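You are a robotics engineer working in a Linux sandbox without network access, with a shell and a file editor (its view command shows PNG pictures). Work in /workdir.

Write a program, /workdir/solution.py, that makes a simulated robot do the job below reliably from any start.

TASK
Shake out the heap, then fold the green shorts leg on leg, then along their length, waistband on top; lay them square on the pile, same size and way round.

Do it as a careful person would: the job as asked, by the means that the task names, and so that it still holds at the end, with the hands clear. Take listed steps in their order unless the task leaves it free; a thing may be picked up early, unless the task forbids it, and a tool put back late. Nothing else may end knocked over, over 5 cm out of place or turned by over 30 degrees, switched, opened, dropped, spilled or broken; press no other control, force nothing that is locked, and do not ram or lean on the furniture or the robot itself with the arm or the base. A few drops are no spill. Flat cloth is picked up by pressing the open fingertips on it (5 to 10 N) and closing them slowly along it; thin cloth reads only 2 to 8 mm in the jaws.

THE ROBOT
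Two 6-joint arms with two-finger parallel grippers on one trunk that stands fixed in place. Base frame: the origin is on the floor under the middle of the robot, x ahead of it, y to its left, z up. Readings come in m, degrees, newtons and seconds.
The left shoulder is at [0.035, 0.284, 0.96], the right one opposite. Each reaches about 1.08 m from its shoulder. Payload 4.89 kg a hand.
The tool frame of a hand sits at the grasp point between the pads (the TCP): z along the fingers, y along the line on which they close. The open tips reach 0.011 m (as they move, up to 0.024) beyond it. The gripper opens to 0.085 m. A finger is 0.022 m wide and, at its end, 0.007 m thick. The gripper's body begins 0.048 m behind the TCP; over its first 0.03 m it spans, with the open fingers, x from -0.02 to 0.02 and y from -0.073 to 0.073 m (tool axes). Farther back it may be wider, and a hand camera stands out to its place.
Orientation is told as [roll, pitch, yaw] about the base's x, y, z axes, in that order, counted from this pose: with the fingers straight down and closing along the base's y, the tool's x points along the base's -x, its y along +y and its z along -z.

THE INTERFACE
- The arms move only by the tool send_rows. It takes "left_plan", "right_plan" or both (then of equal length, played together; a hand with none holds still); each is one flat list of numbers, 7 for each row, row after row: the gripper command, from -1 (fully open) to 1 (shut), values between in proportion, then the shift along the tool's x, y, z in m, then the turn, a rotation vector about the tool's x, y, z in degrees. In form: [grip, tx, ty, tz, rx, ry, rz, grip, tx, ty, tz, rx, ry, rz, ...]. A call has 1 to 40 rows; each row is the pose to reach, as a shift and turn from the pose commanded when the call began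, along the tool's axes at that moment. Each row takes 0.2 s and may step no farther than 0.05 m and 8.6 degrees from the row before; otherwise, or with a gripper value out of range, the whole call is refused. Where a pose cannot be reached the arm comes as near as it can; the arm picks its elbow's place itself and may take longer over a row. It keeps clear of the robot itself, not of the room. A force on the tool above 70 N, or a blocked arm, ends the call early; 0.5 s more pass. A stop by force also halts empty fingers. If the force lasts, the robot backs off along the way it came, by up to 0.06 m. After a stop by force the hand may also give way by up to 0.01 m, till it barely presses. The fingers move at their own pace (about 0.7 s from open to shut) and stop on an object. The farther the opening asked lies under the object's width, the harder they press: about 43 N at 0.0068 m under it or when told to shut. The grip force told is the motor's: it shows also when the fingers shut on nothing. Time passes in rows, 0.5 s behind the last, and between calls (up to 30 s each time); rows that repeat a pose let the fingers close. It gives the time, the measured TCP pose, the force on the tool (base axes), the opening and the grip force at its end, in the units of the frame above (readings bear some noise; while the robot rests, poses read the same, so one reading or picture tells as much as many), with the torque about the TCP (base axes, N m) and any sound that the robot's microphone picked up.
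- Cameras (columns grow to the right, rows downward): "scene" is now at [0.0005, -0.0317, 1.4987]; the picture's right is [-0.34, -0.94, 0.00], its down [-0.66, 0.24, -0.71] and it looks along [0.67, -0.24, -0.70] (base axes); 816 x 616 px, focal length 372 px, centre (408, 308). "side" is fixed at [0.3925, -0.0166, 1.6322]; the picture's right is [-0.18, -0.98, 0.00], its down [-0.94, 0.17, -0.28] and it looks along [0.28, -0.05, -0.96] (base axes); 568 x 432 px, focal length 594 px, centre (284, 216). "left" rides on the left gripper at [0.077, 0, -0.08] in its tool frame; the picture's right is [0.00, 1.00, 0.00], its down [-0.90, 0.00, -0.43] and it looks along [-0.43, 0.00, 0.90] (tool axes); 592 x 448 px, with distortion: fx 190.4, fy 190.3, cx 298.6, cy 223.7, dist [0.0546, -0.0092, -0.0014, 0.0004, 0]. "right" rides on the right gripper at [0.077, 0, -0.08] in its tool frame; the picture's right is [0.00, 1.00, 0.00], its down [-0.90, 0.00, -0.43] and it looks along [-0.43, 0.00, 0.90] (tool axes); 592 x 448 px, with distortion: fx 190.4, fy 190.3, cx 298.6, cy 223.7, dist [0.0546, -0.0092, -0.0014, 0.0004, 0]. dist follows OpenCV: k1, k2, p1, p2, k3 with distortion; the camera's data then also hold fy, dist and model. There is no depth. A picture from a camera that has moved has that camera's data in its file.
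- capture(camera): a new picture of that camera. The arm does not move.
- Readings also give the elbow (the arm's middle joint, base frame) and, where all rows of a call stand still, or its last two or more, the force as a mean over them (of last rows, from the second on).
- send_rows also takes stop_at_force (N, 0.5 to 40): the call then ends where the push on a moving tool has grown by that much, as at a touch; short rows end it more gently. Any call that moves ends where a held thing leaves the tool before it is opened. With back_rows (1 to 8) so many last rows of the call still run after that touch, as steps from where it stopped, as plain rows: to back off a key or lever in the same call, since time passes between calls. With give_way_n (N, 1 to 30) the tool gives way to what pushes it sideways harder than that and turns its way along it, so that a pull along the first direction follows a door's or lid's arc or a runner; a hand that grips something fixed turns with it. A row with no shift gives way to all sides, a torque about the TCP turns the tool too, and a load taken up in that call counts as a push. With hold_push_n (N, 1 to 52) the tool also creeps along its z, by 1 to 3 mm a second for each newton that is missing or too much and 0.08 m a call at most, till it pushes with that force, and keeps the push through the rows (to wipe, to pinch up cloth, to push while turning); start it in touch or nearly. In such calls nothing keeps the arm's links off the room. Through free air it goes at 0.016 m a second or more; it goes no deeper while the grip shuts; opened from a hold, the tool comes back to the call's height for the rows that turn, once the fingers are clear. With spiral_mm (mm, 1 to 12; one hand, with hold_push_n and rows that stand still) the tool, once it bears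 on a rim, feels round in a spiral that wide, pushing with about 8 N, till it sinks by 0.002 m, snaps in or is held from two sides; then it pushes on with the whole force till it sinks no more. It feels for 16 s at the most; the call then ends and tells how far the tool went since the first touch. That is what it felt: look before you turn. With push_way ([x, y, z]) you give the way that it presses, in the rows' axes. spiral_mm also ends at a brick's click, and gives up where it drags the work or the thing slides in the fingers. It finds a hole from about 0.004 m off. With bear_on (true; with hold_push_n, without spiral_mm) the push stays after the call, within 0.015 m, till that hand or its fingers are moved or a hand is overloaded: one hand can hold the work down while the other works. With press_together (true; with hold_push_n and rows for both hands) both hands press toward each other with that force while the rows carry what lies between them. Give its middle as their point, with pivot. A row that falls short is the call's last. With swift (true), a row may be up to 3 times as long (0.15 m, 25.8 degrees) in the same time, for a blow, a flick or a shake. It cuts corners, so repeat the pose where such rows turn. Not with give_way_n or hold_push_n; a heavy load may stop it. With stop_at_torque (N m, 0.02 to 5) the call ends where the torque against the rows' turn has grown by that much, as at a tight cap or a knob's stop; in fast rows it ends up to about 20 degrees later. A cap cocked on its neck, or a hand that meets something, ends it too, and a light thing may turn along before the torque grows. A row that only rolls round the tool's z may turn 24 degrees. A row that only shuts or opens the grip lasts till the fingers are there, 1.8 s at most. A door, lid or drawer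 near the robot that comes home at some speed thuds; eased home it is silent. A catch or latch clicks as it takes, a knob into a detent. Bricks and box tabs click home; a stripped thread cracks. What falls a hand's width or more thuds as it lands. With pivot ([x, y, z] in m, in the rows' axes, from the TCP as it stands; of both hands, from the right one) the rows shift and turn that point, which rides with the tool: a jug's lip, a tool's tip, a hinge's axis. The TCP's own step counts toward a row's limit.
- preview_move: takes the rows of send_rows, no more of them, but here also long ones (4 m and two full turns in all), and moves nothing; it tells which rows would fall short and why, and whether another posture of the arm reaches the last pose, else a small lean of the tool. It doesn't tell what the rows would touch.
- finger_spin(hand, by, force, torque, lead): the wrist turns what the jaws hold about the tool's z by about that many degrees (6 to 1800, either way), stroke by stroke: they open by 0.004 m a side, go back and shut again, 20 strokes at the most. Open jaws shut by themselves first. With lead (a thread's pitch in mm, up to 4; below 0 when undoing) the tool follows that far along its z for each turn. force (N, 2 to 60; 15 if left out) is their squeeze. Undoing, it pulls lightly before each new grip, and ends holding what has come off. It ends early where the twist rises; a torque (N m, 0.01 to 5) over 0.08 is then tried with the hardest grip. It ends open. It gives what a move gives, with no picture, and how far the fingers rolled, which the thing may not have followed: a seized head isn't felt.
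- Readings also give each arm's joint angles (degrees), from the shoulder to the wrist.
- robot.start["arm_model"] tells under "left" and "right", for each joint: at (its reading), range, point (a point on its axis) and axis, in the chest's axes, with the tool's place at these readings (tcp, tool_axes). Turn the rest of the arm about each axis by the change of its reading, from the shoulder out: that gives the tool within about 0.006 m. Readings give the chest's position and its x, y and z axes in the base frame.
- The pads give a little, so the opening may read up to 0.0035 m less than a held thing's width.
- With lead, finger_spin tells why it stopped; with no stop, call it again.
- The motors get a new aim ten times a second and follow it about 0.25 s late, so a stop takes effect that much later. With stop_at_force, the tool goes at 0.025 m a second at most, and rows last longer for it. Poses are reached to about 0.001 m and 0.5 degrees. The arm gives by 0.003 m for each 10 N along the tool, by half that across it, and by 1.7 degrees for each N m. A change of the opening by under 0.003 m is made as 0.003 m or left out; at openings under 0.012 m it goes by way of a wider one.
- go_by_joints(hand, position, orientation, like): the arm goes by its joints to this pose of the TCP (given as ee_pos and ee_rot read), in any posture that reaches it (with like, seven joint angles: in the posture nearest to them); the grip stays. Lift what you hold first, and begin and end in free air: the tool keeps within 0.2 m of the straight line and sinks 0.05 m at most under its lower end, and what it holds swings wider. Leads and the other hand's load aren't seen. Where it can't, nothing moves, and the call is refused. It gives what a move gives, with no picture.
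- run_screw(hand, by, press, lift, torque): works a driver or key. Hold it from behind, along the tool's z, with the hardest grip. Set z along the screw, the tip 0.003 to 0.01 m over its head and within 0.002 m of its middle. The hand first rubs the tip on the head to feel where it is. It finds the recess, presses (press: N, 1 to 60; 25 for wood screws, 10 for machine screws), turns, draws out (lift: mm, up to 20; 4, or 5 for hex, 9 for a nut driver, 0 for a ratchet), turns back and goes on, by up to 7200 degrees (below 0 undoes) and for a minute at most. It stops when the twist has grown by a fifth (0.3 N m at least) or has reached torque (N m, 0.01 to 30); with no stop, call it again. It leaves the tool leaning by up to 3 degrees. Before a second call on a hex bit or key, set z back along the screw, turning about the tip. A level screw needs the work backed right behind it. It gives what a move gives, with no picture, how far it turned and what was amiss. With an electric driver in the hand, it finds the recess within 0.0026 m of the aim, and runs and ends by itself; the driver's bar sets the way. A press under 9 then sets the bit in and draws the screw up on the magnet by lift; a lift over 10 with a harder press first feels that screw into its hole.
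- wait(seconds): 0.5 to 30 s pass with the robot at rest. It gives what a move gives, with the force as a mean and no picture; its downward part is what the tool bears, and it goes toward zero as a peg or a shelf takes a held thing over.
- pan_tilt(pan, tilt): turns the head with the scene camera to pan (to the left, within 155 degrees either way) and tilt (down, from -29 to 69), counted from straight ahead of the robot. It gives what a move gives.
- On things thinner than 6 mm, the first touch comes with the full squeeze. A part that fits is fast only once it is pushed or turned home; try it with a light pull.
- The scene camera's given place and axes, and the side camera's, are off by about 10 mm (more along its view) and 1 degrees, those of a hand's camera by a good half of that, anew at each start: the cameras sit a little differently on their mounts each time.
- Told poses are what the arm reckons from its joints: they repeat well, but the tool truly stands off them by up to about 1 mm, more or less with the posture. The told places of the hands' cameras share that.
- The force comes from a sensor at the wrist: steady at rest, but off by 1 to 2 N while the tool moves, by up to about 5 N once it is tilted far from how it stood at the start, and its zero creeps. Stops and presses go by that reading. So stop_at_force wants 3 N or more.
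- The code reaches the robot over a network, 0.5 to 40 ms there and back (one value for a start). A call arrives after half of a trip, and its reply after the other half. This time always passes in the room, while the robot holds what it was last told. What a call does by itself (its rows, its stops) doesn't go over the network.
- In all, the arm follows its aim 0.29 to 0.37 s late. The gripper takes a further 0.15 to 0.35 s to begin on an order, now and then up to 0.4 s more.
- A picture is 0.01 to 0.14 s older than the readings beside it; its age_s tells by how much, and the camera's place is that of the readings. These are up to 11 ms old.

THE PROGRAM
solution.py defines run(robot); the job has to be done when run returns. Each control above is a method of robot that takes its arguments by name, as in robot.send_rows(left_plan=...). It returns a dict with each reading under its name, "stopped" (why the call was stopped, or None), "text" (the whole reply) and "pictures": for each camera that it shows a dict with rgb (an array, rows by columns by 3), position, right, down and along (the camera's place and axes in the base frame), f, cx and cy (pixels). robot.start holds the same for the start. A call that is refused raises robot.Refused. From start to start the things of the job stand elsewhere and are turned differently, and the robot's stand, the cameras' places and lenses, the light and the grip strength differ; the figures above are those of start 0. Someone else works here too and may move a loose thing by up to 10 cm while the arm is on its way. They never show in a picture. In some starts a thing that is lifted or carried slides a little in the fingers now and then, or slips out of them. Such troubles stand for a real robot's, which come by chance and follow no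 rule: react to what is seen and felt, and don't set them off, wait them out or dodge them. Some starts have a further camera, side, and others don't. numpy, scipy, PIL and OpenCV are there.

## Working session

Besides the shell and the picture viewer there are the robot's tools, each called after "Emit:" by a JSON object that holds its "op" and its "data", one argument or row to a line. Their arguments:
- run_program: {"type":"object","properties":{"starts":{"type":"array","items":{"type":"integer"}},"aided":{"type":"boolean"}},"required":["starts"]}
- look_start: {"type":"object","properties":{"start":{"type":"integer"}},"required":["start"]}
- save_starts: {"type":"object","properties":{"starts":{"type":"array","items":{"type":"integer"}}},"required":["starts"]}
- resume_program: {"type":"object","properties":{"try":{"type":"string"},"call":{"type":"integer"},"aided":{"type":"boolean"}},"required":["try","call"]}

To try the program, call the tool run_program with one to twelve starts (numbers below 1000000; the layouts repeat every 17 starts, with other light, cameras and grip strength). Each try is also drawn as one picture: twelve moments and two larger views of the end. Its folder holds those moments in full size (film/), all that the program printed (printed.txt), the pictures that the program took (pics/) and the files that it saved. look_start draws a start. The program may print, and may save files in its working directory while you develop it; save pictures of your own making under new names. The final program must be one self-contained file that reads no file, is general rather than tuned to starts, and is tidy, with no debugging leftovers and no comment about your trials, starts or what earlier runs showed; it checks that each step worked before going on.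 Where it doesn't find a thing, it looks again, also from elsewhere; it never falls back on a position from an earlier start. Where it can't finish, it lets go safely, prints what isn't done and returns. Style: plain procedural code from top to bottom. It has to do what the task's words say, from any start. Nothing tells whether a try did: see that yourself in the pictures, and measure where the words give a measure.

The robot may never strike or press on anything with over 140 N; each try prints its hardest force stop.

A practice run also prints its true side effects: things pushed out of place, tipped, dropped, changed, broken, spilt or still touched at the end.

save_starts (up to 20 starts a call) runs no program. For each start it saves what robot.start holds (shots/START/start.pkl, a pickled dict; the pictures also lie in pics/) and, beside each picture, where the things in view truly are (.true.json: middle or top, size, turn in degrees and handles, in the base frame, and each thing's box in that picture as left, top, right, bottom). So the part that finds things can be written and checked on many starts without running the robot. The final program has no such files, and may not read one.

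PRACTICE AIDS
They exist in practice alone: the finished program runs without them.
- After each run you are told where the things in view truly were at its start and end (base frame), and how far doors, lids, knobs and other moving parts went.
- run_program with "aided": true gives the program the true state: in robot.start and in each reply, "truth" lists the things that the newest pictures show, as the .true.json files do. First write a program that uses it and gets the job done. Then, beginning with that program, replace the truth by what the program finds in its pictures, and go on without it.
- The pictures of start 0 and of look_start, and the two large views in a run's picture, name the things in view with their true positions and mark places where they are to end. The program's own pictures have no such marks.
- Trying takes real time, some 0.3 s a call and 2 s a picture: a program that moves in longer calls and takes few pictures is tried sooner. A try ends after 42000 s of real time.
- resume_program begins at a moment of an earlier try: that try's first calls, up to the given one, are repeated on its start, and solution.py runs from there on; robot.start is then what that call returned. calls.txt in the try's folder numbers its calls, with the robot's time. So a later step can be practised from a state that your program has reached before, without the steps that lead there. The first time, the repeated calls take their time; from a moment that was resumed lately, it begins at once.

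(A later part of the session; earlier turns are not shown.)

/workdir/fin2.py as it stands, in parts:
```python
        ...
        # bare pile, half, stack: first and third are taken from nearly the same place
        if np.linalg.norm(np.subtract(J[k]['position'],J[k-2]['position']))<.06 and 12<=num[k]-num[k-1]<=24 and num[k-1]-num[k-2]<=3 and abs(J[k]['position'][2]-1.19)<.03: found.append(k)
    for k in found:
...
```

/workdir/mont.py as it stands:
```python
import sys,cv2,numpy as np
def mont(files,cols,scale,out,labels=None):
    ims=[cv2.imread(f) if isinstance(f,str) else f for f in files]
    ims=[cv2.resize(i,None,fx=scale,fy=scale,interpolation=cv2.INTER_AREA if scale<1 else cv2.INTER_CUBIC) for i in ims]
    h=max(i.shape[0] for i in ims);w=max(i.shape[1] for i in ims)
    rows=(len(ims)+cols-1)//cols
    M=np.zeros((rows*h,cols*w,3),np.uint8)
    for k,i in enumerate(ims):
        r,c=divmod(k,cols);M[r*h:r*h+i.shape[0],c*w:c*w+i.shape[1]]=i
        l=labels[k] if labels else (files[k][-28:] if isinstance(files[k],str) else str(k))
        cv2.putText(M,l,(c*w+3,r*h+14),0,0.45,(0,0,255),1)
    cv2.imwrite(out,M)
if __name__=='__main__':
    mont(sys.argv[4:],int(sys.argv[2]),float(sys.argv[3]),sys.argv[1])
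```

```bash
cd /workdir; sed -n 1,420p solution.py
```

```text
"""Shakes out a heap of green shorts, folds them twice and lays them on their pile."""
import cv2
import numpy as np
from scipy.spatial import cKDTree
from scipy.spatial.transform import Rotation

# The cut of the shorts in m: half widths, lengths counted from the top of the waistband, and the width of a leg.
WAIST, HIP = 0.184, 0.27
BAND, RISE, LENGTH, LEG = 0.034, 0.275, 0.475, 0.255
# A folded pair, seen from above: u from the second fold to the waistband, v to the left.
PACK = np.array([[0, 0], [0.002, -0.27], [0.06, -0.288], [0.182, -0.296], [0.194, -0.278], [0.194, -0.207], [0.226, -0.188],
                 [0.258, -0.185], [0.261, 0]])
SIZE = np.ptp(PACK, axis=0)
MIDDLE = (PACK.min(0) + PACK.max(0)) / 2
# The pile's height over the table, and half the size of the board under it.
PILE_HEIGHT, BOARD = 0.04, np.array([0.163, 0.175])

HANDS = ("left", "right")
SIDE = {"left": 1.0, "right": -1.0}
OTHER = {"left": "right", "right": "left"}
BASE = {h: np.array([0.06, 0.42 * SIDE[h]]) for h in HANDS}
DOWN = np.diag([-1.0, 1.0, -1.0])
OPEN = 0.085
# Until the first of these times (s) a flaw is a reason to start over; after the second no new attempt begins.
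FUSSY, PATIENCE = 850, 1050
# What the open gripper hides of the right half of its camera's picture, in focal lengths.
FINGERS = np.array([[0.26, 0.6], [0.26, 0.11], [0.5, 0.11], [2.0, 0.9], [2.0, 2.0]])
S = {}


class Trouble(Exception):
    """A step did not work."""


class Slip(Trouble):
    """A hand has lost the cloth."""


def demand(good, flaw):
    if not good and S["reading"]["time"] < FUSSY:
        raise Trouble(flaw)
    if not good:
        print("Not quite done:", flaw)


# ---------------------------------------------------------------- plane geometry

def unit(v):
    return np.asarray(v, float) / max(np.linalg.norm(v), 1e-9)


def heading(v):
    return np.degrees(np.arctan2(v[1], v[0]))


def way(angle):
    return np.array([np.cos(np.radians(angle)), np.sin(np.radians(angle))])


def wrap(angle, about=0.0, period=360.0):
    return (angle - about + period / 2) % period - period / 2 + about


def to_base(frame, uv):
    """A frame is (x, y, angle); u runs along its angle and v to the left of that."""
    return frame[:2] + np.asarray(uv, float) @ np.array([way(frame[2]), way(frame[2] + 90)])


def to_frame(frame, xy):
    return (np.asarray(xy, float) - frame[:2]) @ np.array([way(frame[2]), way(frame[2] + 90)]).T


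def resample(polygon, step):
    ring = np.vstack([polygon, polygon[:1]])
    arc = np.r_[0, np.cumsum(np.linalg.norm(np.diff(ring, axis=0), axis=1))]
    marks = np.arange(0, arc[-1], step)
    return np.c_[np.interp(marks, arc, ring[:, 0]), np.interp(marks, arc, ring[:, 1])]


def area(polygon):
    x, y = polygon.T
    return 0.5 * (x @ np.roll(y, -1) - y @ np.roll(x, -1))


# ---------------------------------------------------------------- arms
# A pose is [x, y, z, yaw, lean_x, lean_y]; the lean (degrees) tells where the fingers point.

def axes(pose):
    lean, yaw = (cv2.Rodrigues(np.radians(turn))[0] for turn in ([pose[5], -pose[4], 0.0], [0.0, 0.0, pose[3]]))
    return lean @ yaw @ DOWN


def bearing(h, xy):
    return heading(np.asarray(xy[:2]) - [0.06, 0.3 * SIDE[h]])


def pose_of(h):
    p = np.array(S["reading"][h + "_ee_pos"], float)
    R = Rotation.from_euler("xyz", S["reading"][h + "_ee_rot"], degrees=True).as_matrix() @ DOWN
    lean = unit(R[:2, 2]) * np.degrees(np.arccos(np.clip(-R[2, 2], -1, 1)))
    upright = Rotation.from_rotvec([-lean[1], lean[0], 0], degrees=True).as_matrix() @ R
    return np.r_[p, wrap(heading(upright[:, 1]) - 90, bearing(h, p)), lean]


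def posture(h, pose):
    """How much room the arm has left in this pose (m), and its wrist points and elbow."""
    mirror = np.array([1.0, SIDE[h], 1.0])
    shoulder = np.array([0.06, 0.42, 0.96])
    R = axes(pose)
    x, z = R[:, 0] * mirror, R[:, 2] * mirror
    outer = pose[:3] * mirror - 0.242 * z - shoulder
    radius = max(np.hypot(outer[0], outer[1]), 0.13)
    turn = np.arctan2(outer[1], outer[0]) + np.arcsin(0.127 / radius)
    normal = np.array([np.sin(turn), -np.cos(turn), 0.0])
    link = unit(np.cross(normal, z))
    middle = outer - 0.1 * link
    inner = middle - 0.127 * normal
    span = np.linalg.norm(inner)
    ahead = (0.425 ** 2 - 0.392 ** 2 + span ** 2) / (2 * span)
    elbow = (ahead * inner + np.cross(normal, inner) * np.sqrt(max(0.425 ** 2 - ahead ** 2, 0))) / span
    bend = np.degrees(np.arccos(np.clip(z @ normal, -1, 1)))
    roll = np.degrees(np.arctan2(np.cross(-link, x) @ z, -link @ x))
    camera = pose[2] + R[2] @ [0.08, 0, -0.085] - S["table"]
    room = min(0.8 - span, radius - 0.3, (65 - abs(bend - 90)) / 200, (160 - abs(roll)) / 200, camera - 0.04)
    return room, (np.array([outer, middle, inner, elbow]) + shoulder) * mirror


def arm_balls(h, pose):
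    """Centres and radii of balls that fill the hand and the arm, with the room that the arms keep from each other."""
    outer, middle, inner, elbow = posture(h, pose)[1]
    shoulder, inward = np.r_[BASE[h], 0.96], unit(middle - inner)
    hand = np.array([[0, 0, 0], [0, 0.04, -0.055], [0, -0.04, -0.055], [0.08, 0, -0.085], [0, 0, -0.08], [0, 0, -0.13],
                     [0, 0, -0.18], [0, 0, -0.267]])
    centres = np.vstack([pose[:3] + hand @ axes(pose).T, np.linspace(outer, middle, 3)[1:], np.linspace(middle, inner, 3)[1:],
                         np.linspace(inner, elbow, 9)[1:], np.linspace(shoulder, elbow, 12) + 0.139 * inward,
                         elbow + 0.075 * (shoulder - elbow) + 0.16 * inward])
    return centres, np.repeat([0.025, 0.036, 0.06, 0.056, 0.048, 0.085], [1, 3, 2, 6, 20, 1])


def arm_gap(poses):
    (a, ra), (b, rb) = (arm_balls(h, poses[h]) for h in HANDS)
    return (np.linalg.norm(a[:, None] - b, axis=2) - ra[:, None] - rb).min()


def reachable(h, xy, height, yaw, lean=(0, 0), along=None, most=60):
    """The pose at this height over the table, with the lean nearest to the wanted one that the arm can take.

    Where no lean will do, it is the nearest place that the arm can reach.
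    """
    along = way(bearing(h, xy)) if along is None else along
    leans = [share * np.array(lean) + extra * along for share in ((1, 0.5, 0) if np.any(lean) else (1,))
             for extra in range(-most, most + 1, 5)]
    leans = sorted([v for v in leans if np.linalg.norm(v) < most + 1], key=lambda v: np.linalg.norm(v - lean))
    tries = []
    for tried in leans:
        pose = np.r_[xy, S["table"] + height, yaw, tried]
        tries.append((posture(h, pose)[0], pose))
        if tries[-1][0] > 0:
            return pose
    pose = max(tries, key=lambda tried: tried[0])[1]
    inward = np.r_[unit(BASE[h] - xy) * np.sign(np.linalg.norm(BASE[h] - xy) - 0.6), 0, 0, 0, 0]
    return next((pose + k * inward for k in np.arange(0.005, 0.3, 0.005) if posture(h, pose + k * inward)[0] > 0), pose)


def tip_length(opening):
    """How far the fingertips reach beyond the grasp point."""
    return 0.011 + 0.0575 * (np.sqrt(1 - (0.6436 - (OPEN - opening) / 0.115) ** 2) - 0.7654)


def tips(pose, opening=0.0):
    return pose[:3] + axes(pose)[:, 2] * tip_length(opening)


def on_tips(h, xy, height, yaw, opening=0.0, lean=(0, 0), along=None, most=60):
    """The pose that has the middle between the fingertips over xy and the lower fingertip at this height."""
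    pose = reachable(h, xy, height + 0.025, yaw, lean, along, most)
    R = axes(pose)
    pose[2] = S["table"] + height + 0.011 * abs(R[2, 0]) + (opening / 2 + 0.007) * abs(R[2, 1])
    pose[:3] -= R[:, 2] * tip_length(opening)
    return pose


def moved(h, pose, shift):
    return reachable(h, pose[:2] + shift[:2], pose[2] + shift[2] - S["table"], pose[3], pose[4:])


def width(h):
    return S["reading"][h + "_gripper_width"]


def check_hold():
    empty = [h for h in S["holding"] if width(h) < 0.0008]
    S["holding"] -= set(empty)
    if empty:
        raise Slip("the %s hand has no cloth" % empty[0])


def play(paths, again=6, **options):
    """Sends paths, lists of (pose, opening) by hand. Returns whether a wanted touch ended them."""
    plans = {}
    for h, path in paths.items():
        now = pose_of(h)
        R = axes(now)
        rows = [[1 - 2 * opening / OPEN, *(R.T @ (pose[:3] - now[:3])),
                 *Rotation.from_matrix(R.T @ axes(pose)).as_rotvec(degrees=True)] for pose, opening in path[:40]]
        plans[h + "_plan"] = np.ravel(rows).tolist()
        S["opening"][h] = path[-1][1]
    try:
        S["reading"] = S["robot"].send_rows(**plans, **options)
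    except S["robot"].Refused as why:
        raise Trouble("a move was refused: %s" % why)
    stop = S["reading"]["stopped"]
    check_hold()
    if stop and "left the tool" not in stop:
        if "stop_at_force" in options:
            return True
        raise Trouble(stop)
    marks = [dict(zip(paths, (pose for pose, _ in row))) for row in zip(*paths.values())]
    miss = [max(np.linalg.norm(pose_of(h)[:3] - mark[h][:3]) for h in paths) for mark in marks[:40]]
    rest = marks[np.argmin(miss) + 1:] if stop or (miss[-1] > 0.03 and not options) else marks[40:]
    if not rest:
        return False
    if not again:
        raise Trouble("the arms do not get there")
    rest = steps({h: pose_of(h) for h in paths}, rest[0], 0.045, 8) + rest[1:]
    return play({h: [(mark[h], S["opening"][h]) for mark in rest] for h in paths}, again - 1, **options)


def steps(start, end, step, turn):
    """Rows from one set of poses to another, none longer than step (m) or turn (degrees)."""
    count = 1
    for h in start:
        marks = Rotation.from_matrix([axes(pose) for pose in np.linspace(start[h], end[h], 7)])
        angle = 6 * np.degrees((marks[:-1].inv() * marks[1:]).magnitude().max())
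        count = max(count, np.linalg.norm(end[h][:3] - start[h][:3]) / step, angle / turn)
    count = int(np.ceil(count - 1e-6))
    return [{h: start[h] + (end[h] - start[h]) * k / count for h in start} for k in range(1, count + 1)]


def route(stations, step):
    """The rows through stations, poses by hand; None if the arms would meet on the way."""
    now = {h: pose_of(h) for h in HANDS}
    least_gap = min(arm_gap(now) - 0.005, 0.0)
    rows = []
    for station in stations:
        end = {h: np.array(station.get(h, now[h]), float) for h in HANDS}
        for h in HANDS:
            end[h][3] = wrap(end[h][3], bearing(h, end[h]))
        rows += steps(now, end, step, 8.2)
        now = end
    return rows if min(arm_gap(row) for row in rows) >= least_gap else None


def go(*stations, step=0.048, opening=None, **options):
    """Moves through stations; where the arms would meet on the way to the first, one hand goes ahead."""
    for lead in [[]] + [[{h: pose}] for h, pose in stations[0].items() if len(S["holding"]) < 2]:
        rows = route(lead + list(stations), step)
        if rows:
            break
    else:
        raise Trouble("the arms would meet")
    moving = [h for h in HANDS if any(h in station for station in stations)]
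    opening = {**S["opening"], **(opening or {})}
    return play({h: [(row[h], opening[h]) for row in rows] for h in moving}, **options)


def shifted(hands, shift):
    return {h: pose_of(h) + np.r_[shift, 0, 0, 0] for h in hands}


def set_jaws(hands, opening):
    S["holding"] -= set(hands)
    play({h: [(pose_of(h), opening)] for h in hands})


def parked(h):
    y = SIDE[h] * max(SIDE[h] * S["work"][1] + 0.45, 0.25)
    return reachable(h, np.array([0.52, y]), 0.36, -45 * SIDE[h])


def with_other(poses):
    """Adds a pose for the other hand: parked, or leaned out of the way if it holds cloth."""
    for h in set(HANDS) - set(poses):
        tries = [moved(h, pose_of(h) - [0, 0, 0, 0, 0, lean * SIDE[h]], [0, 0, 0]) for lean in range(0, 50, 10)]
        tries = tries if h in S["holding"] else [parked(h)]
        poses = {**poses, h: max(tries, key=lambda pose: min(arm_gap({**poses, h: pose}), 0.04))}
    return poses


# ---------------------------------------------------------------- pictures

def project(picture, points):
    d = np.asarray(points, float) - picture["position"]
    depth = d @ picture["along"]
    x, y = (d @ picture[k] / np.maximum(depth, 1e-3) for k in ("right", "down"))
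    if picture.get("dist") is not None:
        k1, k2, p1, p2, k3 = picture["dist"]
        r = np.minimum(x * x + y * y, 4.5)
        gain = 1 + k1 * r + k2 * r ** 2 + k3 * r ** 3
        x, y = x * gain + 2 * p1 * x * y + p2 * (r + 2 * x * x), y * gain + p1 * (r + 2 * y * y) + 2 * p2 * x * y
    pixels = np.stack([picture["cx"] + picture["f"] * x, picture["cy"] + picture.get("fy", picture["f"]) * y], -1)
    return np.where((depth > 0.01)[..., None], np.clip(pixels, -1e4, 1e4), -1e4)


def take(camera):
    picture = S["robot"].capture(camera=camera)["pictures"][camera]
    if camera == "left":
        picture["position"] = picture["position"] + axes(pose_of(camera))[:, :2] @ S["camera shift"]
    return analyse(picture, camera)


def analyse(picture, camera):
    """Adds the brightness, the green cloth (judged against the wood) and what the fingers leave free."""
    rgb = cv2.GaussianBlur(picture["rgb"].astype(np.float32), (0, 0), 0.8) + 4
    over_red, over_blue = np.log(rgb[..., 1] / rgb[..., 0]), np.log(rgb[..., 1] / rgb[..., 2])
    if camera not in S["wood"]:
        wood = (over_blue - over_red > 0.3) & (over_red < 0) & (rgb.mean(-1) > 70)
        if wood.sum() > 2000:
            S["wood"][camera] = np.median(over_red[wood]), np.median(over_blue[wood])
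    red, blue = S["wood"].get(camera, (-0.16, 0.37))
    a, b = over_red - red, over_blue - blue
    green = ((a > 0.15) & (b > -0.25) & (a + b > 0.04) & (rgb[..., 0] < 235)).astype(np.uint8)
    free = np.ones(green.shape, np.float32)
    if camera in HANDS:
        outline = np.vstack([FINGERS, FINGERS[::-1] * [-1, 1]]) * picture["f"] + [picture["cx"], picture["cy"]]
        cv2.fillPoly(free, [outline.astype(np.int32)], 0)
    return dict(picture, free=free, warmth=over_blue - over_red, light=np.log(picture["rgb"].mean(-1, dtype=np.float32) + 4),
                green=cv2.morphologyEx(green, cv2.MORPH_OPEN, np.ones((2, 2), np.uint8)).astype(np.float32))


def sample(picture, layer, xy, z):
    """A layer of the picture at a grid of places on a level plane."""
    pixels = project(picture, np.concatenate([xy, np.full(xy.shape[:2] + (1,), z)], -1)).astype(np.float32)
    return cv2.remap(picture[layer], pixels[..., 0], pixels[..., 1], cv2.INTER_LINEAR)


def seam_depth(picture, rows, z):
    """For each row of places, which lie 2 mm apart: how dark the darkest thin line across it is."""
    light = cv2.blur(sample(picture, "light", rows, z), (1, 5))
    return (np.minimum(light[:, :-6], light[:, 6:]) - light[:, 3:-3]).max(1)


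def grid(centre, half, step):
    marks = np.arange(-half, half, step)
    return np.stack(np.meshgrid(marks, marks, indexing="ij"), -1) + centre


def without_pile(picture):
    """The picture with the pile taken out of its green."""
    rim = to_base(S["pile"], PACK + 0.025 * np.sign(PACK - PACK.mean(0)))
    rim = resample(rim, 0.04)
    box = np.vstack([np.c_[rim, np.full(len(rim), S["table"] + z)] for z in (0.005, PILE_HEIGHT + 0.005)])
    pixels = project(picture, box)
    pixels = pixels[np.abs(pixels).max(1) < 5000].astype(np.int32)
    green = picture["green"].copy()
    if len(pixels) > 2:
        cv2.fillConvexPoly(green, cv2.convexHull(pixels), 0)
    return dict(picture, green=green)


def outlines(picture, centre, z, half=0.55, step=0.0025):
    """The outlines (counter-clockwise, a point every 4 mm) of the green things on a plane, largest first."""
    xy = grid(centre, half, step)
    mask = ((sample(picture, "green", xy, z) > 0.5) & (sample(picture, "free", xy, z) > 0.5)).astype(np.uint8)
    mask = cv2.morphologyEx(mask, cv2.MORPH_CLOSE, np.ones((3, 3), np.uint8))
    mask = cv2.morphologyEx(mask, cv2.MORPH_OPEN, np.ones((3, 3), np.uint8))
    found = []
    for contour in cv2.findContours(mask, cv2.RETR_EXTERNAL, cv2.CHAIN_APPROX_NONE)[0]:
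        ring = xy[contour[:, 0, 1], contour[:, 0, 0]]
        if abs(area(ring)) > 0.003:
            ring = sum(np.roll(ring, k, 0) for k in (-1, 0, 1)) / 3
            found.append(resample(ring if area(ring) > 0 else ring[::-1], 0.004))
    return sorted(found, key=area, reverse=True)


def match(outline, shape, angles):
    """The frame in which the shape lies best on the outline, and the distance left between them."""
    points = resample(shape, 0.005)
    tree, own_tree = cKDTree(outline), cKDTree(points)
    fits = []
    for angle in angles:
        frame = np.r_[outline.mean(0) - to_base(np.array([0, 0, angle]), points.mean(0)), angle]
        for _ in range(30):
            placed = to_base(frame, points)
            distance, index = tree.query(placed)
            weight = 1 / np.maximum(distance, 0.004)
            middle, aim = np.average(placed, 0, weight), np.average(outline[index], 0, weight)
            m = ((placed - middle) * weight[:, None]).T @ (outline[index] - aim)
            turn = np.degrees(np.arctan2(m[0, 1] - m[1, 0], m[0, 0] + m[1, 1]))
            frame = np.r_[to_base(np.r_[aim, turn], frame[:2] - middle), frame[2] + turn]
        error = np.r_[distance, own_tree.query(to_frame(frame, outline))[0]]
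        fits.append((np.sqrt(np.mean(error ** 2)), np.r_[frame[:2], wrap(frame[2])]))
    error, frame = min(fits, key=lambda fit: fit[0])
    return frame, error


# ---------------------------------------------------------------- the table, the pile and the heap

def cloth_level(pictures):
    """The height at which the green things of different pictures fall on each other."""
    xy = grid([0.7, 0.15], 0.8, 0.01)
    levels = np.arange(0.5, 1.0, 0.01)
    scores = []
    for z in levels:
        green = [sample(p, "green", xy, z) * sample(p, "free", xy, z) for p in pictures]
        free = [sample(p, "free", xy, z) for p in pictures]
        pairs = [(i, k) for i in range(len(pictures)) for k in range(i)]
        both = sum((green[i] * green[k]).sum() for i, k in pairs)
        either = sum((np.maximum(green[i], green[k]) * free[i] * free[k]).sum() for i, k in pairs)
        scores.append(both / (either + 50))
    return levels[np.argmax(scores)]


def find_things(pictures, z):
    """The frame of the pile and the middle of the heap; None for what is not seen."""
    things = [ring for p in pictures for ring in outlines(p, [0.7, 0.15], z, 0.9, 0.004) if 0.02 < area(ring) < 0.2]
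    fits = [match(ring, PACK, range(0, 360, 45)) for ring in things]
    if not fits or min(error for _, error in fits) > 0.014:
        return None, None
    pile = min(fits, key=lambda fit: fit[1])[0]
```

```bash
cd /workdir; sed -e 's/12<=num\[k\]-num\[k-1\]<=24/10<=num[k]-num[k-1]<=24/' -i fin2.py; python3 fin2.py 023 450 145
```

```text
145 186 redo fit 0.0020 beyond near/far/left/right   6  14  43  -6 size 281 x 333
145 310 last fit 0.0021 beyond near/far/left/right   9   0  -3  -6 size 270 x 287
```

```bash
cd /workdir; sed -n 420,860p solution.py
```

```text
    pile = min(fits, key=lambda fit: fit[1])[0]
    middle = to_base(pile, PACK.mean(0))
    others = np.array([ring.mean(0) for ring in things if np.linalg.norm(ring.mean(0) - middle) > 0.22])
    if not len(others):
        return pile, None
    votes = np.linalg.norm(others[:, None] - others, axis=2) < 0.12
    return pile, others[votes[np.argmax(votes.sum(1))]].mean(0)


def pile_distance(xy, pile=None):
    """How far places lie outside the pile and the board under it."""
    beyond = np.abs(to_frame(S["pile"] if pile is None else pile, xy) - MIDDLE) - BOARD
    return np.linalg.norm(np.maximum(beyond, 0), axis=-1) + np.minimum(beyond.max(-1), 0)


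def find_edges(pictures, heap):
    """The table's edges, as (outward normal, offset): the first long sharp lines around the heap and the pile."""
    step, bins = 0.005, 150
    middle = (2 * heap + to_base(S["pile"], PACK.mean(0))) / 3
    xy = grid(middle, bins * step, step)
    maps = []
    for p in pictures:
        bare = (sample(p, "free", xy, S["table"]) > 0.99) & (sample(p, "green", xy, S["table"]) < 0.01)
        bare = cv2.erode((bare & (pile_distance(xy) > 0)).astype(np.uint8), np.ones((9, 9), np.uint8)) > 0
        fine, coarse, tint = (np.stack(np.gradient(cv2.GaussianBlur(sample(p, layer, xy, S["table"]), (0, 0), blur)), -1)[bare]
                              for layer, blur in (("light", 0.7), ("light", 3.5), ("warmth", 1.0)))
        fine *= (np.linalg.norm(fine, axis=-1) > 1.7 * np.linalg.norm(coarse, axis=-1))[:, None]
        maps.append(((fine / 0.025, tint / 0.06), xy[bare] - middle))

    def lines(angle):
        """By picture and distance: along what share of a line the brightness or the colour jumps."""
        shares = []
        for slopes, place in maps:
            across = place @ way(angle)
            near = (np.abs(place @ way(angle + 90)) < 0.35) & (across > 0) & (across < bins * step)
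            index = (across[near] / step).astype(int)
            count = np.bincount(index, minlength=bins)
            jumps = [np.clip(slope[near] @ way(angle), -1, 1) for slope in slopes]
            total = np.max([np.abs(np.bincount(index, jump, minlength=bins)) for jump in jumps], 0)
            shares.append(np.where(count > 40, total / np.maximum(count, 70), np.nan))
        return np.array(shares)

    angles = np.arange(0, 90, 1.0)
    angle = angles[np.argmax([sum(np.nansum(lines(a + k) ** 2) for k in (0, 90, 180, 270)) for a in angles])]
    edges = []
    for outward in angle + np.arange(0, 360, 90):
        shares = lines(outward)
        spread = cv2.dilate(np.nan_to_num(shares), np.ones((1, 7)))
        votes = (spread.max(0) + spread.sum(0) / np.maximum(np.isfinite(shares).sum(0), 2)) / 2
        offsets = middle @ way(outward) + (np.arange(bins) + 0.5) * step
        inside = max(heap @ way(outward) + 0.12, (to_base(S["pile"], PACK) @ way(outward)).max())
        strong = np.nonzero((votes > 0.57) & (offsets > inside))[0]
        if len(strong):
            edges.append((way(outward), offsets[strong[0]] + 3 * step))
    return edges


def edge_distance(xy):
    """How far places lie inside the table's edges."""
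    return np.min([offset - xy @ normal for normal, offset in S["edges"]] + [np.ones(xy.shape[:-1])], 0)


def wall_distance(xy):
    """How far places lie before the table's far edge, where a wall may stand."""
    return np.min([offset - xy @ normal for normal, offset in S["edges"] if normal[0] > 0.5 and offset > 0.6]
                  + [np.ones(xy.shape[:-1])], 0)


def free_distance(xy):
    return np.minimum(edge_distance(xy), pile_distance(xy))


def best_place(spots, hands, angles, liked, later=None):
    """The frame that best keeps spots (u, v, margin) on free table and points (hand, u, v, reach) within reach.

    Its axis also keeps clear of a later place of the pile. Returns it with a measure of how badly it does so.
    """
    x, y, angle = (a.ravel() for a in np.meshgrid(np.arange(0.3, 1.1, 0.01), np.arange(-0.6, 0.7, 0.01), angles))
    origin, along, left = np.c_[x, y], way(angle).T, way(angle + 90).T
    spots = np.vstack([spots, np.mean(spots, 0) + [0, 0, 0.07]])
    lacks = [margin - free_distance(origin + u * along + v * left) for u, v, margin in spots]
    if later is not None:
        lacks += [2 * (0.01 - pile_distance(origin + u * along, later)) for u in np.linspace(-LENGTH, 0, 5)]
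    for h, u, v, reach in hands:
        place = origin + u * along + v * left
        distance = np.linalg.norm(place - BASE[h], axis=1)
        lacks += [2 * (distance - reach), 0.38 - distance, 2 * (0.1 - wall_distance(place))]
    cost = np.exp(np.array(lacks) / 0.025).sum(0) + 0.5 * ((angle - liked) / 30) ** 2
    return np.r_[origin[cost.argmin()], angle[cost.argmin()]], cost.min()


def touch_table(xy, level):
    """Feels the height of the table at a bare spot."""
    h = nearer_hand(xy)
    S["table"] = level
    go({h: reachable(h, xy, 0.07, 0), OTHER[h]: parked(OTHER[h])}, opening={h: OPEN})
    if not go(shifted([h], [0, 0, -0.17]), stop_at_force=4):
        raise Trouble("no table is felt")
    go({h: pose_of(h)}, {h: pose_of(h)}, {h: pose_of(h)}, hold_push_n=4)
    pose = pose_of(h)
    S["table"] = pose[2] + axes(pose)[2, 2] * tip_length(OPEN) + 0.001
    go({h: moved(h, pose, [0, 0, 0.2])})


def nearer_hand(xy):
    return min(HANDS, key=lambda h: np.linalg.norm(xy - BASE[h]))


def look(xy, distance, yaw=0.0, h=None):
    """A picture from above; the other hand steps aside unless it holds cloth."""
    h = h or nearer_hand(xy)
    poses = []
    for lean in range(0, 50, 5):
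        pose = np.r_[0, 0, 0, wrap(yaw, bearing(h, xy), 180), lean * way(bearing(h, xy))]
        pose[:3] = np.r_[xy, S["table"]] - axes(pose) @ [0.077 - 0.1 * distance, 0, distance - 0.08]
        poses.append(pose)
    pose = max(poses, key=lambda pose: min(posture(h, pose)[0], 0))
    go(with_other({h: pose}), opening={h: OPEN})
    return take(h)


def look_at_pile(yaw=None):
    """Finds the pile anew from above, and returns that picture."""
    for distance in (0.45, 0.6):
        middle = to_base(S["pile"], MIDDLE)
        picture = look(middle, distance, S["pile"][2] if yaw is None else yaw, "left")
        rings = outlines(picture, middle, S["table"] + PILE_HEIGHT)
        fits = [match(ring, PACK, S["pile"][2] + np.array([-25, 0, 25])) for ring in rings
                if np.linalg.norm(ring.mean(0) - middle) < 0.2]
        if fits and min(error for _, error in fits) < 0.02:
            S["pile"] = min(fits, key=lambda fit: fit[1])[0]
            break
    return picture


def true_left_camera():
    """Sees the pile from two sides, which tells how the left hand's camera sits on its mount."""
    terms, middles = [], []
    for turn in (75, -75):
        look_at_pile(bearing("left", to_base(S["pile"], MIDDLE)) + turn)
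        R = axes(pose_of("left"))
        terms.append(np.c_[np.eye(2), np.outer(R[:2, 2] / R[2, 2], R[2, :2]) - R[:2, :2]])
        middles.append(to_base(S["pile"], MIDDLE))
    middle, shift = np.linalg.solve(np.vstack(terms), np.concatenate(middles)).reshape(2, 2)
    if np.linalg.norm(shift) < 0.025:
        S["camera shift"] = shift
        S["pile"][:2] += middle - middles[1]


def survey():
    """Finds the table, the pile and the heap."""
    pictures = []
    for x, y, lean, pan in ((0.6, 0.07, -5, 0), (0.52, 0.2, 15, 25), (0.52, -0.15, 15, -25)):
        go({h: np.r_[x, y + 0.28 * SIDE[h], 1.25, 0, lean, 0] for h in HANDS}, opening={h: OPEN for h in HANDS})
        S["reading"] = S["robot"].pan_tilt(pan=pan, tilt=40)
        pictures += [take(camera) for camera in ("left", "right", "scene")]
        level = cloth_level(pictures)
        S["pile"], heap = find_things(pictures, level + PILE_HEIGHT / 2)
        if heap is not None:
            break
    else:
        raise Trouble("the heap and the pile are not both seen")
    S["table"], S["work"], S["shorts"] = level - 0.02, heap, heap
    xy = grid(heap, 0.5, 0.02).reshape(-1, 2)
    S["edges"] = find_edges(pictures, heap)
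    room = np.minimum(free_distance(xy), np.linalg.norm(xy - heap, axis=1) - 0.15)
    reach = np.min([np.linalg.norm(xy - BASE[h], axis=1) for h in HANDS], 0)
    touch_table(xy[np.argmax(np.minimum(room, 0.09) - np.maximum(np.abs(reach - 0.68) - 0.2, 0) - 0.01 * reach)], level)
    true_left_camera()
    S["edges"] = find_edges(pictures, heap)


# ---------------------------------------------------------------- the pile

def push_pile(shift):
    """Pushes the board at one edge with shut fingers, on a line through its middle, and notes how far it went."""
    pile = S["pile"]
    push = to_frame(pile, pile[:2] + shift)
    axis = np.argmax(np.abs(push))
    push[1 - axis] = np.clip(push[1 - axis], -0.45 * abs(push[axis]), 0.45 * abs(push[axis]))
    shift, facing = to_base(pile, push) - pile[:2], pile[2] + heading(np.eye(2)[axis] * push)
    touch = to_base(pile, MIDDLE - push * (BOARD[axis] + 0.002) / abs(push[axis]))
    spots = touch - 0.03 * unit(shift), touch + shift
    nearer = nearer_hand(touch + shift / 2 + [0, 0.1])
    for h in (nearer, OTHER[nearer]):
        start, end = (on_tips(h, xy, 0.003, facing, 0, 4 * way(facing), way(facing + 90), 45) for xy in spots)
        if np.abs(np.array([tips(start)[:2], tips(end)[:2]]) - spots).max() < 0.012:
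            break
    else:
        raise Trouble("the edge of the pile is out of reach")
    go(with_other({h: moved(h, start, [0, 0, 0.14])}), opening={h: 0})
    go({h: start + [0, 0, 0.075, 0, 0, 0]})
    if go({h: start}, stop_at_force=10) and pose_of(h)[2] > start[2] + 0.005:
        raise Trouble("something lies beside the pile")
    go({h: end}, step=0.02)
    back = end - np.r_[0.03 * way(facing), 0, 0, 0, 0]
    go({h: back}, {h: moved(h, back, [0, 0, 0.15])})
    S["pile"] = pile + np.r_[shift, 0]
    look_at_pile()
    S["offset"] = S["offset"] + to_base(S["pile"], MIDDLE) - to_base(pile, MIDDLE)


def slide_pile(offset, within):
    """Slides the pile till it stands by this offset from its own place."""
    look_at_pile()
    for _ in range(4):
        if np.linalg.norm(offset - S["offset"]) < within:
            return
        push_pile(offset - S["offset"])
    raise Trouble("the pile does not slide")


def laying(pile, span):
    """The stations that lay the shorts on the pile from their second fold, the waistband far away."""
    frame = np.r_[to_base(pile, [0, -0.033 - span / 2]), pile[2]]
    return [pair(frame, u, span, PILE_HEIGHT + height, mirrored(-90), lean) for u, height, lean in
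            ((0.265, 0.282, 0), (0.27, 0.235, 10), (0.155, 0.136, 20), (0.059, 0.05, 30), (0.025, 0.012, 30))]


def stacking_shift(ring):
    """The least shift of the pile after which both hands reach over all of it, clear of an outline."""
    places = []
    for u in np.arange(-7, 14) * 0.02:
        for v in np.arange(-28, 1) * 0.02:
            pile = np.r_[to_base(S["pile"], [u, v]), S["pile"][2]]
            overhang = -edge_distance(to_base(pile, MIDDLE + BOARD * [[-1, -1], [-1, 1], [1, -1], [1, 1]])).min()
            gap = pile_distance(ring, pile).min()
            reach = np.linalg.norm(to_base(pile, [0.27, -0.255]) - BASE["right"])
            pull = np.linalg.norm(to_base(pile, MIDDLE + [BOARD[0] - u, 0]) - BASE["left"]) if u < 0 else 0.0
            if reach < 1.06 and overhang < 0.09:
                lacks = 3 * max(reach - 1.02, 0) + 10 * max(0.015 - gap, 0) + 5 * max(pull - 0.88, 0)
                back = to_frame(S["pile"], pile[:2] + S["offset"])
                places.append((np.abs([[u, v], back]).mean(0) @ [1.5, 1] + 0.3 * bool(u or v) + lacks, pile))
    for _, pile in sorted(places, key=lambda place: place[0]):
        stations = laying(pile, 0.22)
        stations.append({h: pose + np.r_[-0.04 * way(pile[2]), 0.025, 0, 0, 0] for h, pose in stations[-1].items()})
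        shift = pile[:2] - S["pile"][:2]
        if (min(map(arm_gap, stations)) > (0.025 if shift.any() else 0.008)
                and all(pose[4:] @ way(pile[2]) > 5 for pose in stations[-1].values())):
            return shift
    raise Trouble("the pile is out of reach")


def bring_pile_near(ring):
    look_at_pile()
    for _ in range(5):
        shift = stacking_shift(ring)
        if not shift.any():
            return
        push_pile(shift)
    raise Trouble("the pile does not come within reach")


def flat_place(later=None):
    """The frame in which the shorts are to lie flat, and how far the pile has to go aside for them."""
    half = ((0, 0.2, 0.02), (-RISE, 0.28, -0.01), (-0.44, 0.28, -0.03))
    spots = [(u, side * v, margin) for u, v, margin in half for side in (1, -1)] + [(-0.44, 0.28, 0.01)]
    hands = [("left", 0, 0.17, 0.99), ("right", 0, -0.17, 1.03), ("left", 0, -0.19, 1.06), ("left", -0.37, 0.17, 1.0),
             ("right", -0.44, 0.27, 1.04), ("right", -0.46, -0.28, 1.0)]
    home, places = S["pile"], []
    for distance in (0, 0.05, 0.1, 0.15, 0.2):
        offset = distance * way(home[2] + 90)
        S["pile"] = home + np.r_[offset, 0]
        frame, cost = best_place(spots, hands, np.arange(-30, 26, 5), 7, later)
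        if not distance or np.linalg.norm(to_base(S["pile"], [MIDDLE[0], 0.073]) - BASE["left"]) < 0.98:
            places.append((cost + (distance > 0) + 4 * distance, frame, offset))
    S["pile"] = home
    return min(places, key=lambda place: place[0])[1:]


def make_room():
    """Plans the work place so that the pile can later come within reach beside the once folded shorts."""
    fold = to_base(flat_place()[0], np.linspace([0, 0], [-LENGTH, 0], 10))
    S["flat"], S["aside"] = flat_place(S["pile"] + np.r_[stacking_shift(fold), 0])
    S["work"] = to_base(S["flat"], [-0.2, 0])
    S["reading"] = S["robot"].pan_tilt(pan=float(heading(S["work"])), tilt=36)


# ---------------------------------------------------------------- handling cloth

def pinch_pose(h, xy, closing, yaw_near, opening, lean=(0, 0), height=0.002):
    """Both open fingertips on the cloth at xy, to close along the given angle."""
    wanted = wrap(closing - 90, yaw_near, 180)
    for yaw in np.linspace(wanted, wrap(bearing(h, xy), wanted, 180), 5):
        pose = on_tips(h, xy, height, yaw, opening, lean, way(yaw), 42)
        if np.linalg.norm(tips(pose, opening)[:2] - xy) < 0.012:
            return pose
    raise Trouble("the cloth is out of the %s hand's reach" % h)


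def pinch(poses, opening, force=7, hover=0.1, least=0.0008):
    """Presses the open fingertips on the cloth and closes them slowly; wider again where they catch too little."""
    go(with_other({h: moved(h, pose, [0, 0, hover]) for h, pose in poses.items()}), opening={h: opening for h in poses})
    empty = list(poses)
    for gap in (opening, opening + 0.012, min(opening + 0.024, OPEN)):
        go({h: poses[h] + [0, 0, 0.015, 0, 0, 0] for h in empty}, {h: poses[h] for h in empty}, opening={h: gap for h in empty})
        play({h: [(pose_of(h), row) for row in (gap, gap, gap, gap / 2, 0)] for h in empty}, hold_push_n=force)
        empty = [h for h in poses if width(h) < (least if gap == opening else 0.0008)]
        if not empty:
            S["holding"] |= set(poses)
            return
        go(shifted(empty, [0, 0, 0.02]), opening={h: gap for h in empty})
    release({h: [0, 0, 0.02] for h in poses})
    raise Trouble("the fingers catch no cloth")


def release(back, opening=0.035, apart=0.0):
    """Opens and draws the hands out of the cloth, by hand along the given shift, then upward."""
    set_jaws(list(back), opening)
    out = {h: moved(h, pose_of(h), shift) for h, shift in back.items()}
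    go(out, {h: moved(h, pose, [0, apart * SIDE[h], 0.12]) for h, pose in out.items()})


def smooth_out(outward):
    """Undoes a pinch: the inner fingertips stay on the cloth while the outer ones stroke its corners flat."""
    paths = {}
    for h, angle in outward.items():
        now = pose_of(h)
        paths[h] = [(on_tips(h, tips(now)[:2] + gap / 2 * way(angle), 0.002, now[3], gap, now[4:]), gap)
                    for gap in (0.004, 0.014, 0.024, 0.034, 0.044)]
    S["holding"] -= set(outward)
    play(paths)


def shake(hands, depth, times):
    low, high = shifted(hands, [0, 0, -depth]), shifted(hands, [0, 0, 0])
    play({h: [(pose[h], 0) for pose in (low, low, high, high) * times] for h in hands}, swift=True)


def between_hands():
    return tips(pose_of("left")) - tips(pose_of("right"))


def stretch(longest):
    """Parts the hands till the cloth between them is just taut; returns that distance."""
    line = between_hands()

    def pull():
        return np.subtract(S["reading"]["right_force"], S["reading"]["left_force"]) @ unit(line) / 2

    slack, more = min(pull(), 2.0), longest - np.linalg.norm(line)
    if more > 0.004:
        go({h: moved(h, pose_of(h), SIDE[h] * more / 2 * unit(line)) for h in HANDS}, stop_at_force=3.5)
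    return np.linalg.norm(between_hands()) - 0.0012 * max(pull() - slack, 0)


def pair(frame, u, span, height, yaws, lean=0):
    """Both hands side by side across a frame, as near to u as they reach; they point inward when they are close."""
    inward = np.clip((0.29 - span) / 0.007, 0, 22)
    for back in np.arange(0, 0.3, 0.02) * np.sign(to_base(frame, [u, 0])[0] - 0.6):
        spots = {h: to_base(frame, [u - back, SIDE[h] * span / 2]) for h in HANDS}
        poses = {h: on_tips(h, spots[h], height, np.clip(frame[2] + yaws[h], *bearing(h, spots[h]) + np.array([-135, 135])), 0,
                            lean * way(frame[2]) + inward * way(frame[2] - 90 * SIDE[h])) for h in HANDS}
        if all(np.linalg.norm(tips(poses[h])[:2] - spots[h]) < 0.002 for h in HANDS):
            break
    return poses


def mirrored(yaw):
    return {h: yaw * SIDE[h] for h in HANDS}


def held_frame():
    """The frame between the two hands, with the left one on its left, and their distance."""
    line = between_hands()[:2]
    return np.r_[tips(pose_of("left"))[:2] - line / 2, wrap(heading(line) - 90)], np.linalg.norm(line)


def carry(frame, u, height, yaws):
    """The stations that take the cloth in both hands up to a place, a little slack between them."""
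    start, span = held_frame()
    end = np.r_[to_base(frame, [u, 0]), frame[2]]
    low = {h: tips(pose_of(h))[2] - S["table"] for h in HANDS}
    turns = {h: pose_of(h)[3] - start[2] for h in HANDS}
    stations = []
    for share in (0.25, 0.5, 0.75, 1):
        turned = {h: turns[h] + share * (yaws[h] - turns[h]) for h in HANDS}
        heights = {h: low[h] + share ** 0.7 * (height - low[h]) for h in HANDS}
        place = start + share * (end - start)
        stations.append({h: pair(place, 0, span - 0.02 * (span > 0.25), heights[h], turned)[h] for h in HANDS})
    return stations


def let_go():
    """Clears the hands; what they still hold is laid out where the work place has the most room."""
    if len(S["holding"]) == 2:
        set_jaws(["right"], 0.05)
    idle = [h for h in HANDS if h not in S["holding"]]
    set_jaws(idle, 0.05)
    go({h: reachable(h, pose_of(h)[:2] + [0, 0.05 * SIDE[h]], max(pose_of(h)[2] - S["table"], 0.2), pose_of(h)[3]) for h in idle},
       {h: parked(h) for h in idle})
    for h in list(S["holding"]):
        frame, now = S["flat"], pose_of(h)
        v = max(np.arange(-0.15, 0.11, 0.05), key=lambda v: free_distance(to_base(frame, [[-0.1, v], [-0.25, v]])).min())
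        go({h: reachable(h, now[:2], max(now[2] - S["table"], 0.5), now[3])},
           *[{h: reachable(h, to_base(frame, [u, v]), height, frame[2])} for u, height in ((-0.1, 0.65), (-0.28, 0.08))])
        release({h: [0, 0, 0.05]}, OPEN)
        S["shorts"], S["stacked"] = to_base(frame, [-0.18, v]), False


# ---------------------------------------------------------------- shaking out

def shorts_in(picture, xy, half=0.55, step=0.0025):
    """The outline of the shorts in a picture, or None."""
    rings = [ring for ring in outlines(without_pile(picture), xy, S["table"] + 0.006, half, step)
             if edge_distance(ring.mean(0)) > -0.03]
    return rings[0] if rings else None


def see_shorts(distance, yaw=0.0, h=None):
    """A picture of the shorts on the table, and their outline in it."""
    for xy in (S["shorts"], S["work"], S["work"] + [-0.15, -0.15], S["work"] + [0.1, 0.3]):
        for tries_left in (1, 0):
            picture = look(xy, distance, yaw, h)
            ring = shorts_in(picture, xy)
            if ring is None or area(ring) < 0.015:
                break
            S["shorts"] = (ring.max(0) + ring.min(0)) / 2
            if np.linalg.norm(S["shorts"] - xy) < 0.09 or not tries_left:
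                return picture, ring
            xy = S["shorts"]
    raise Trouble("the shorts are not seen")


def see_part(xy, distance, yaw, h):
    """A close picture of the shorts around a place, and their outline in it."""
    for spot, height in ((xy, distance), (S["work"], 0.55)):
        picture = look(spot, height, yaw, h)
        ring = shorts_in(picture, spot, 0.4, 0.002)
        if ring is not None:
            return picture, ring
    raise Trouble("the spread shorts are not seen")


def take_tip(ring, score, h=None, ahead=None, yaw=None):
    """Pinches the tip of an outline that has the best score among those that lie free and within reach."""
    reach = np.min([np.linalg.norm(ring - BASE[hand], axis=1) for hand in ([h] if h else HANDS)], 0)
    score = score - 3 * np.maximum(0.01 - free_distance(ring), 0) - 3 * np.maximum(reach - (1.0 if h else 0.9), 0)
    for hand in S["holding"]:
        score -= 3 * np.maximum(0.2 - np.linalg.norm(ring - tips(pose_of(hand))[:2], axis=1), 0)
    index = np.argmax(score - 3 * np.maximum(0.08 - wall_distance(ring), 0))
```

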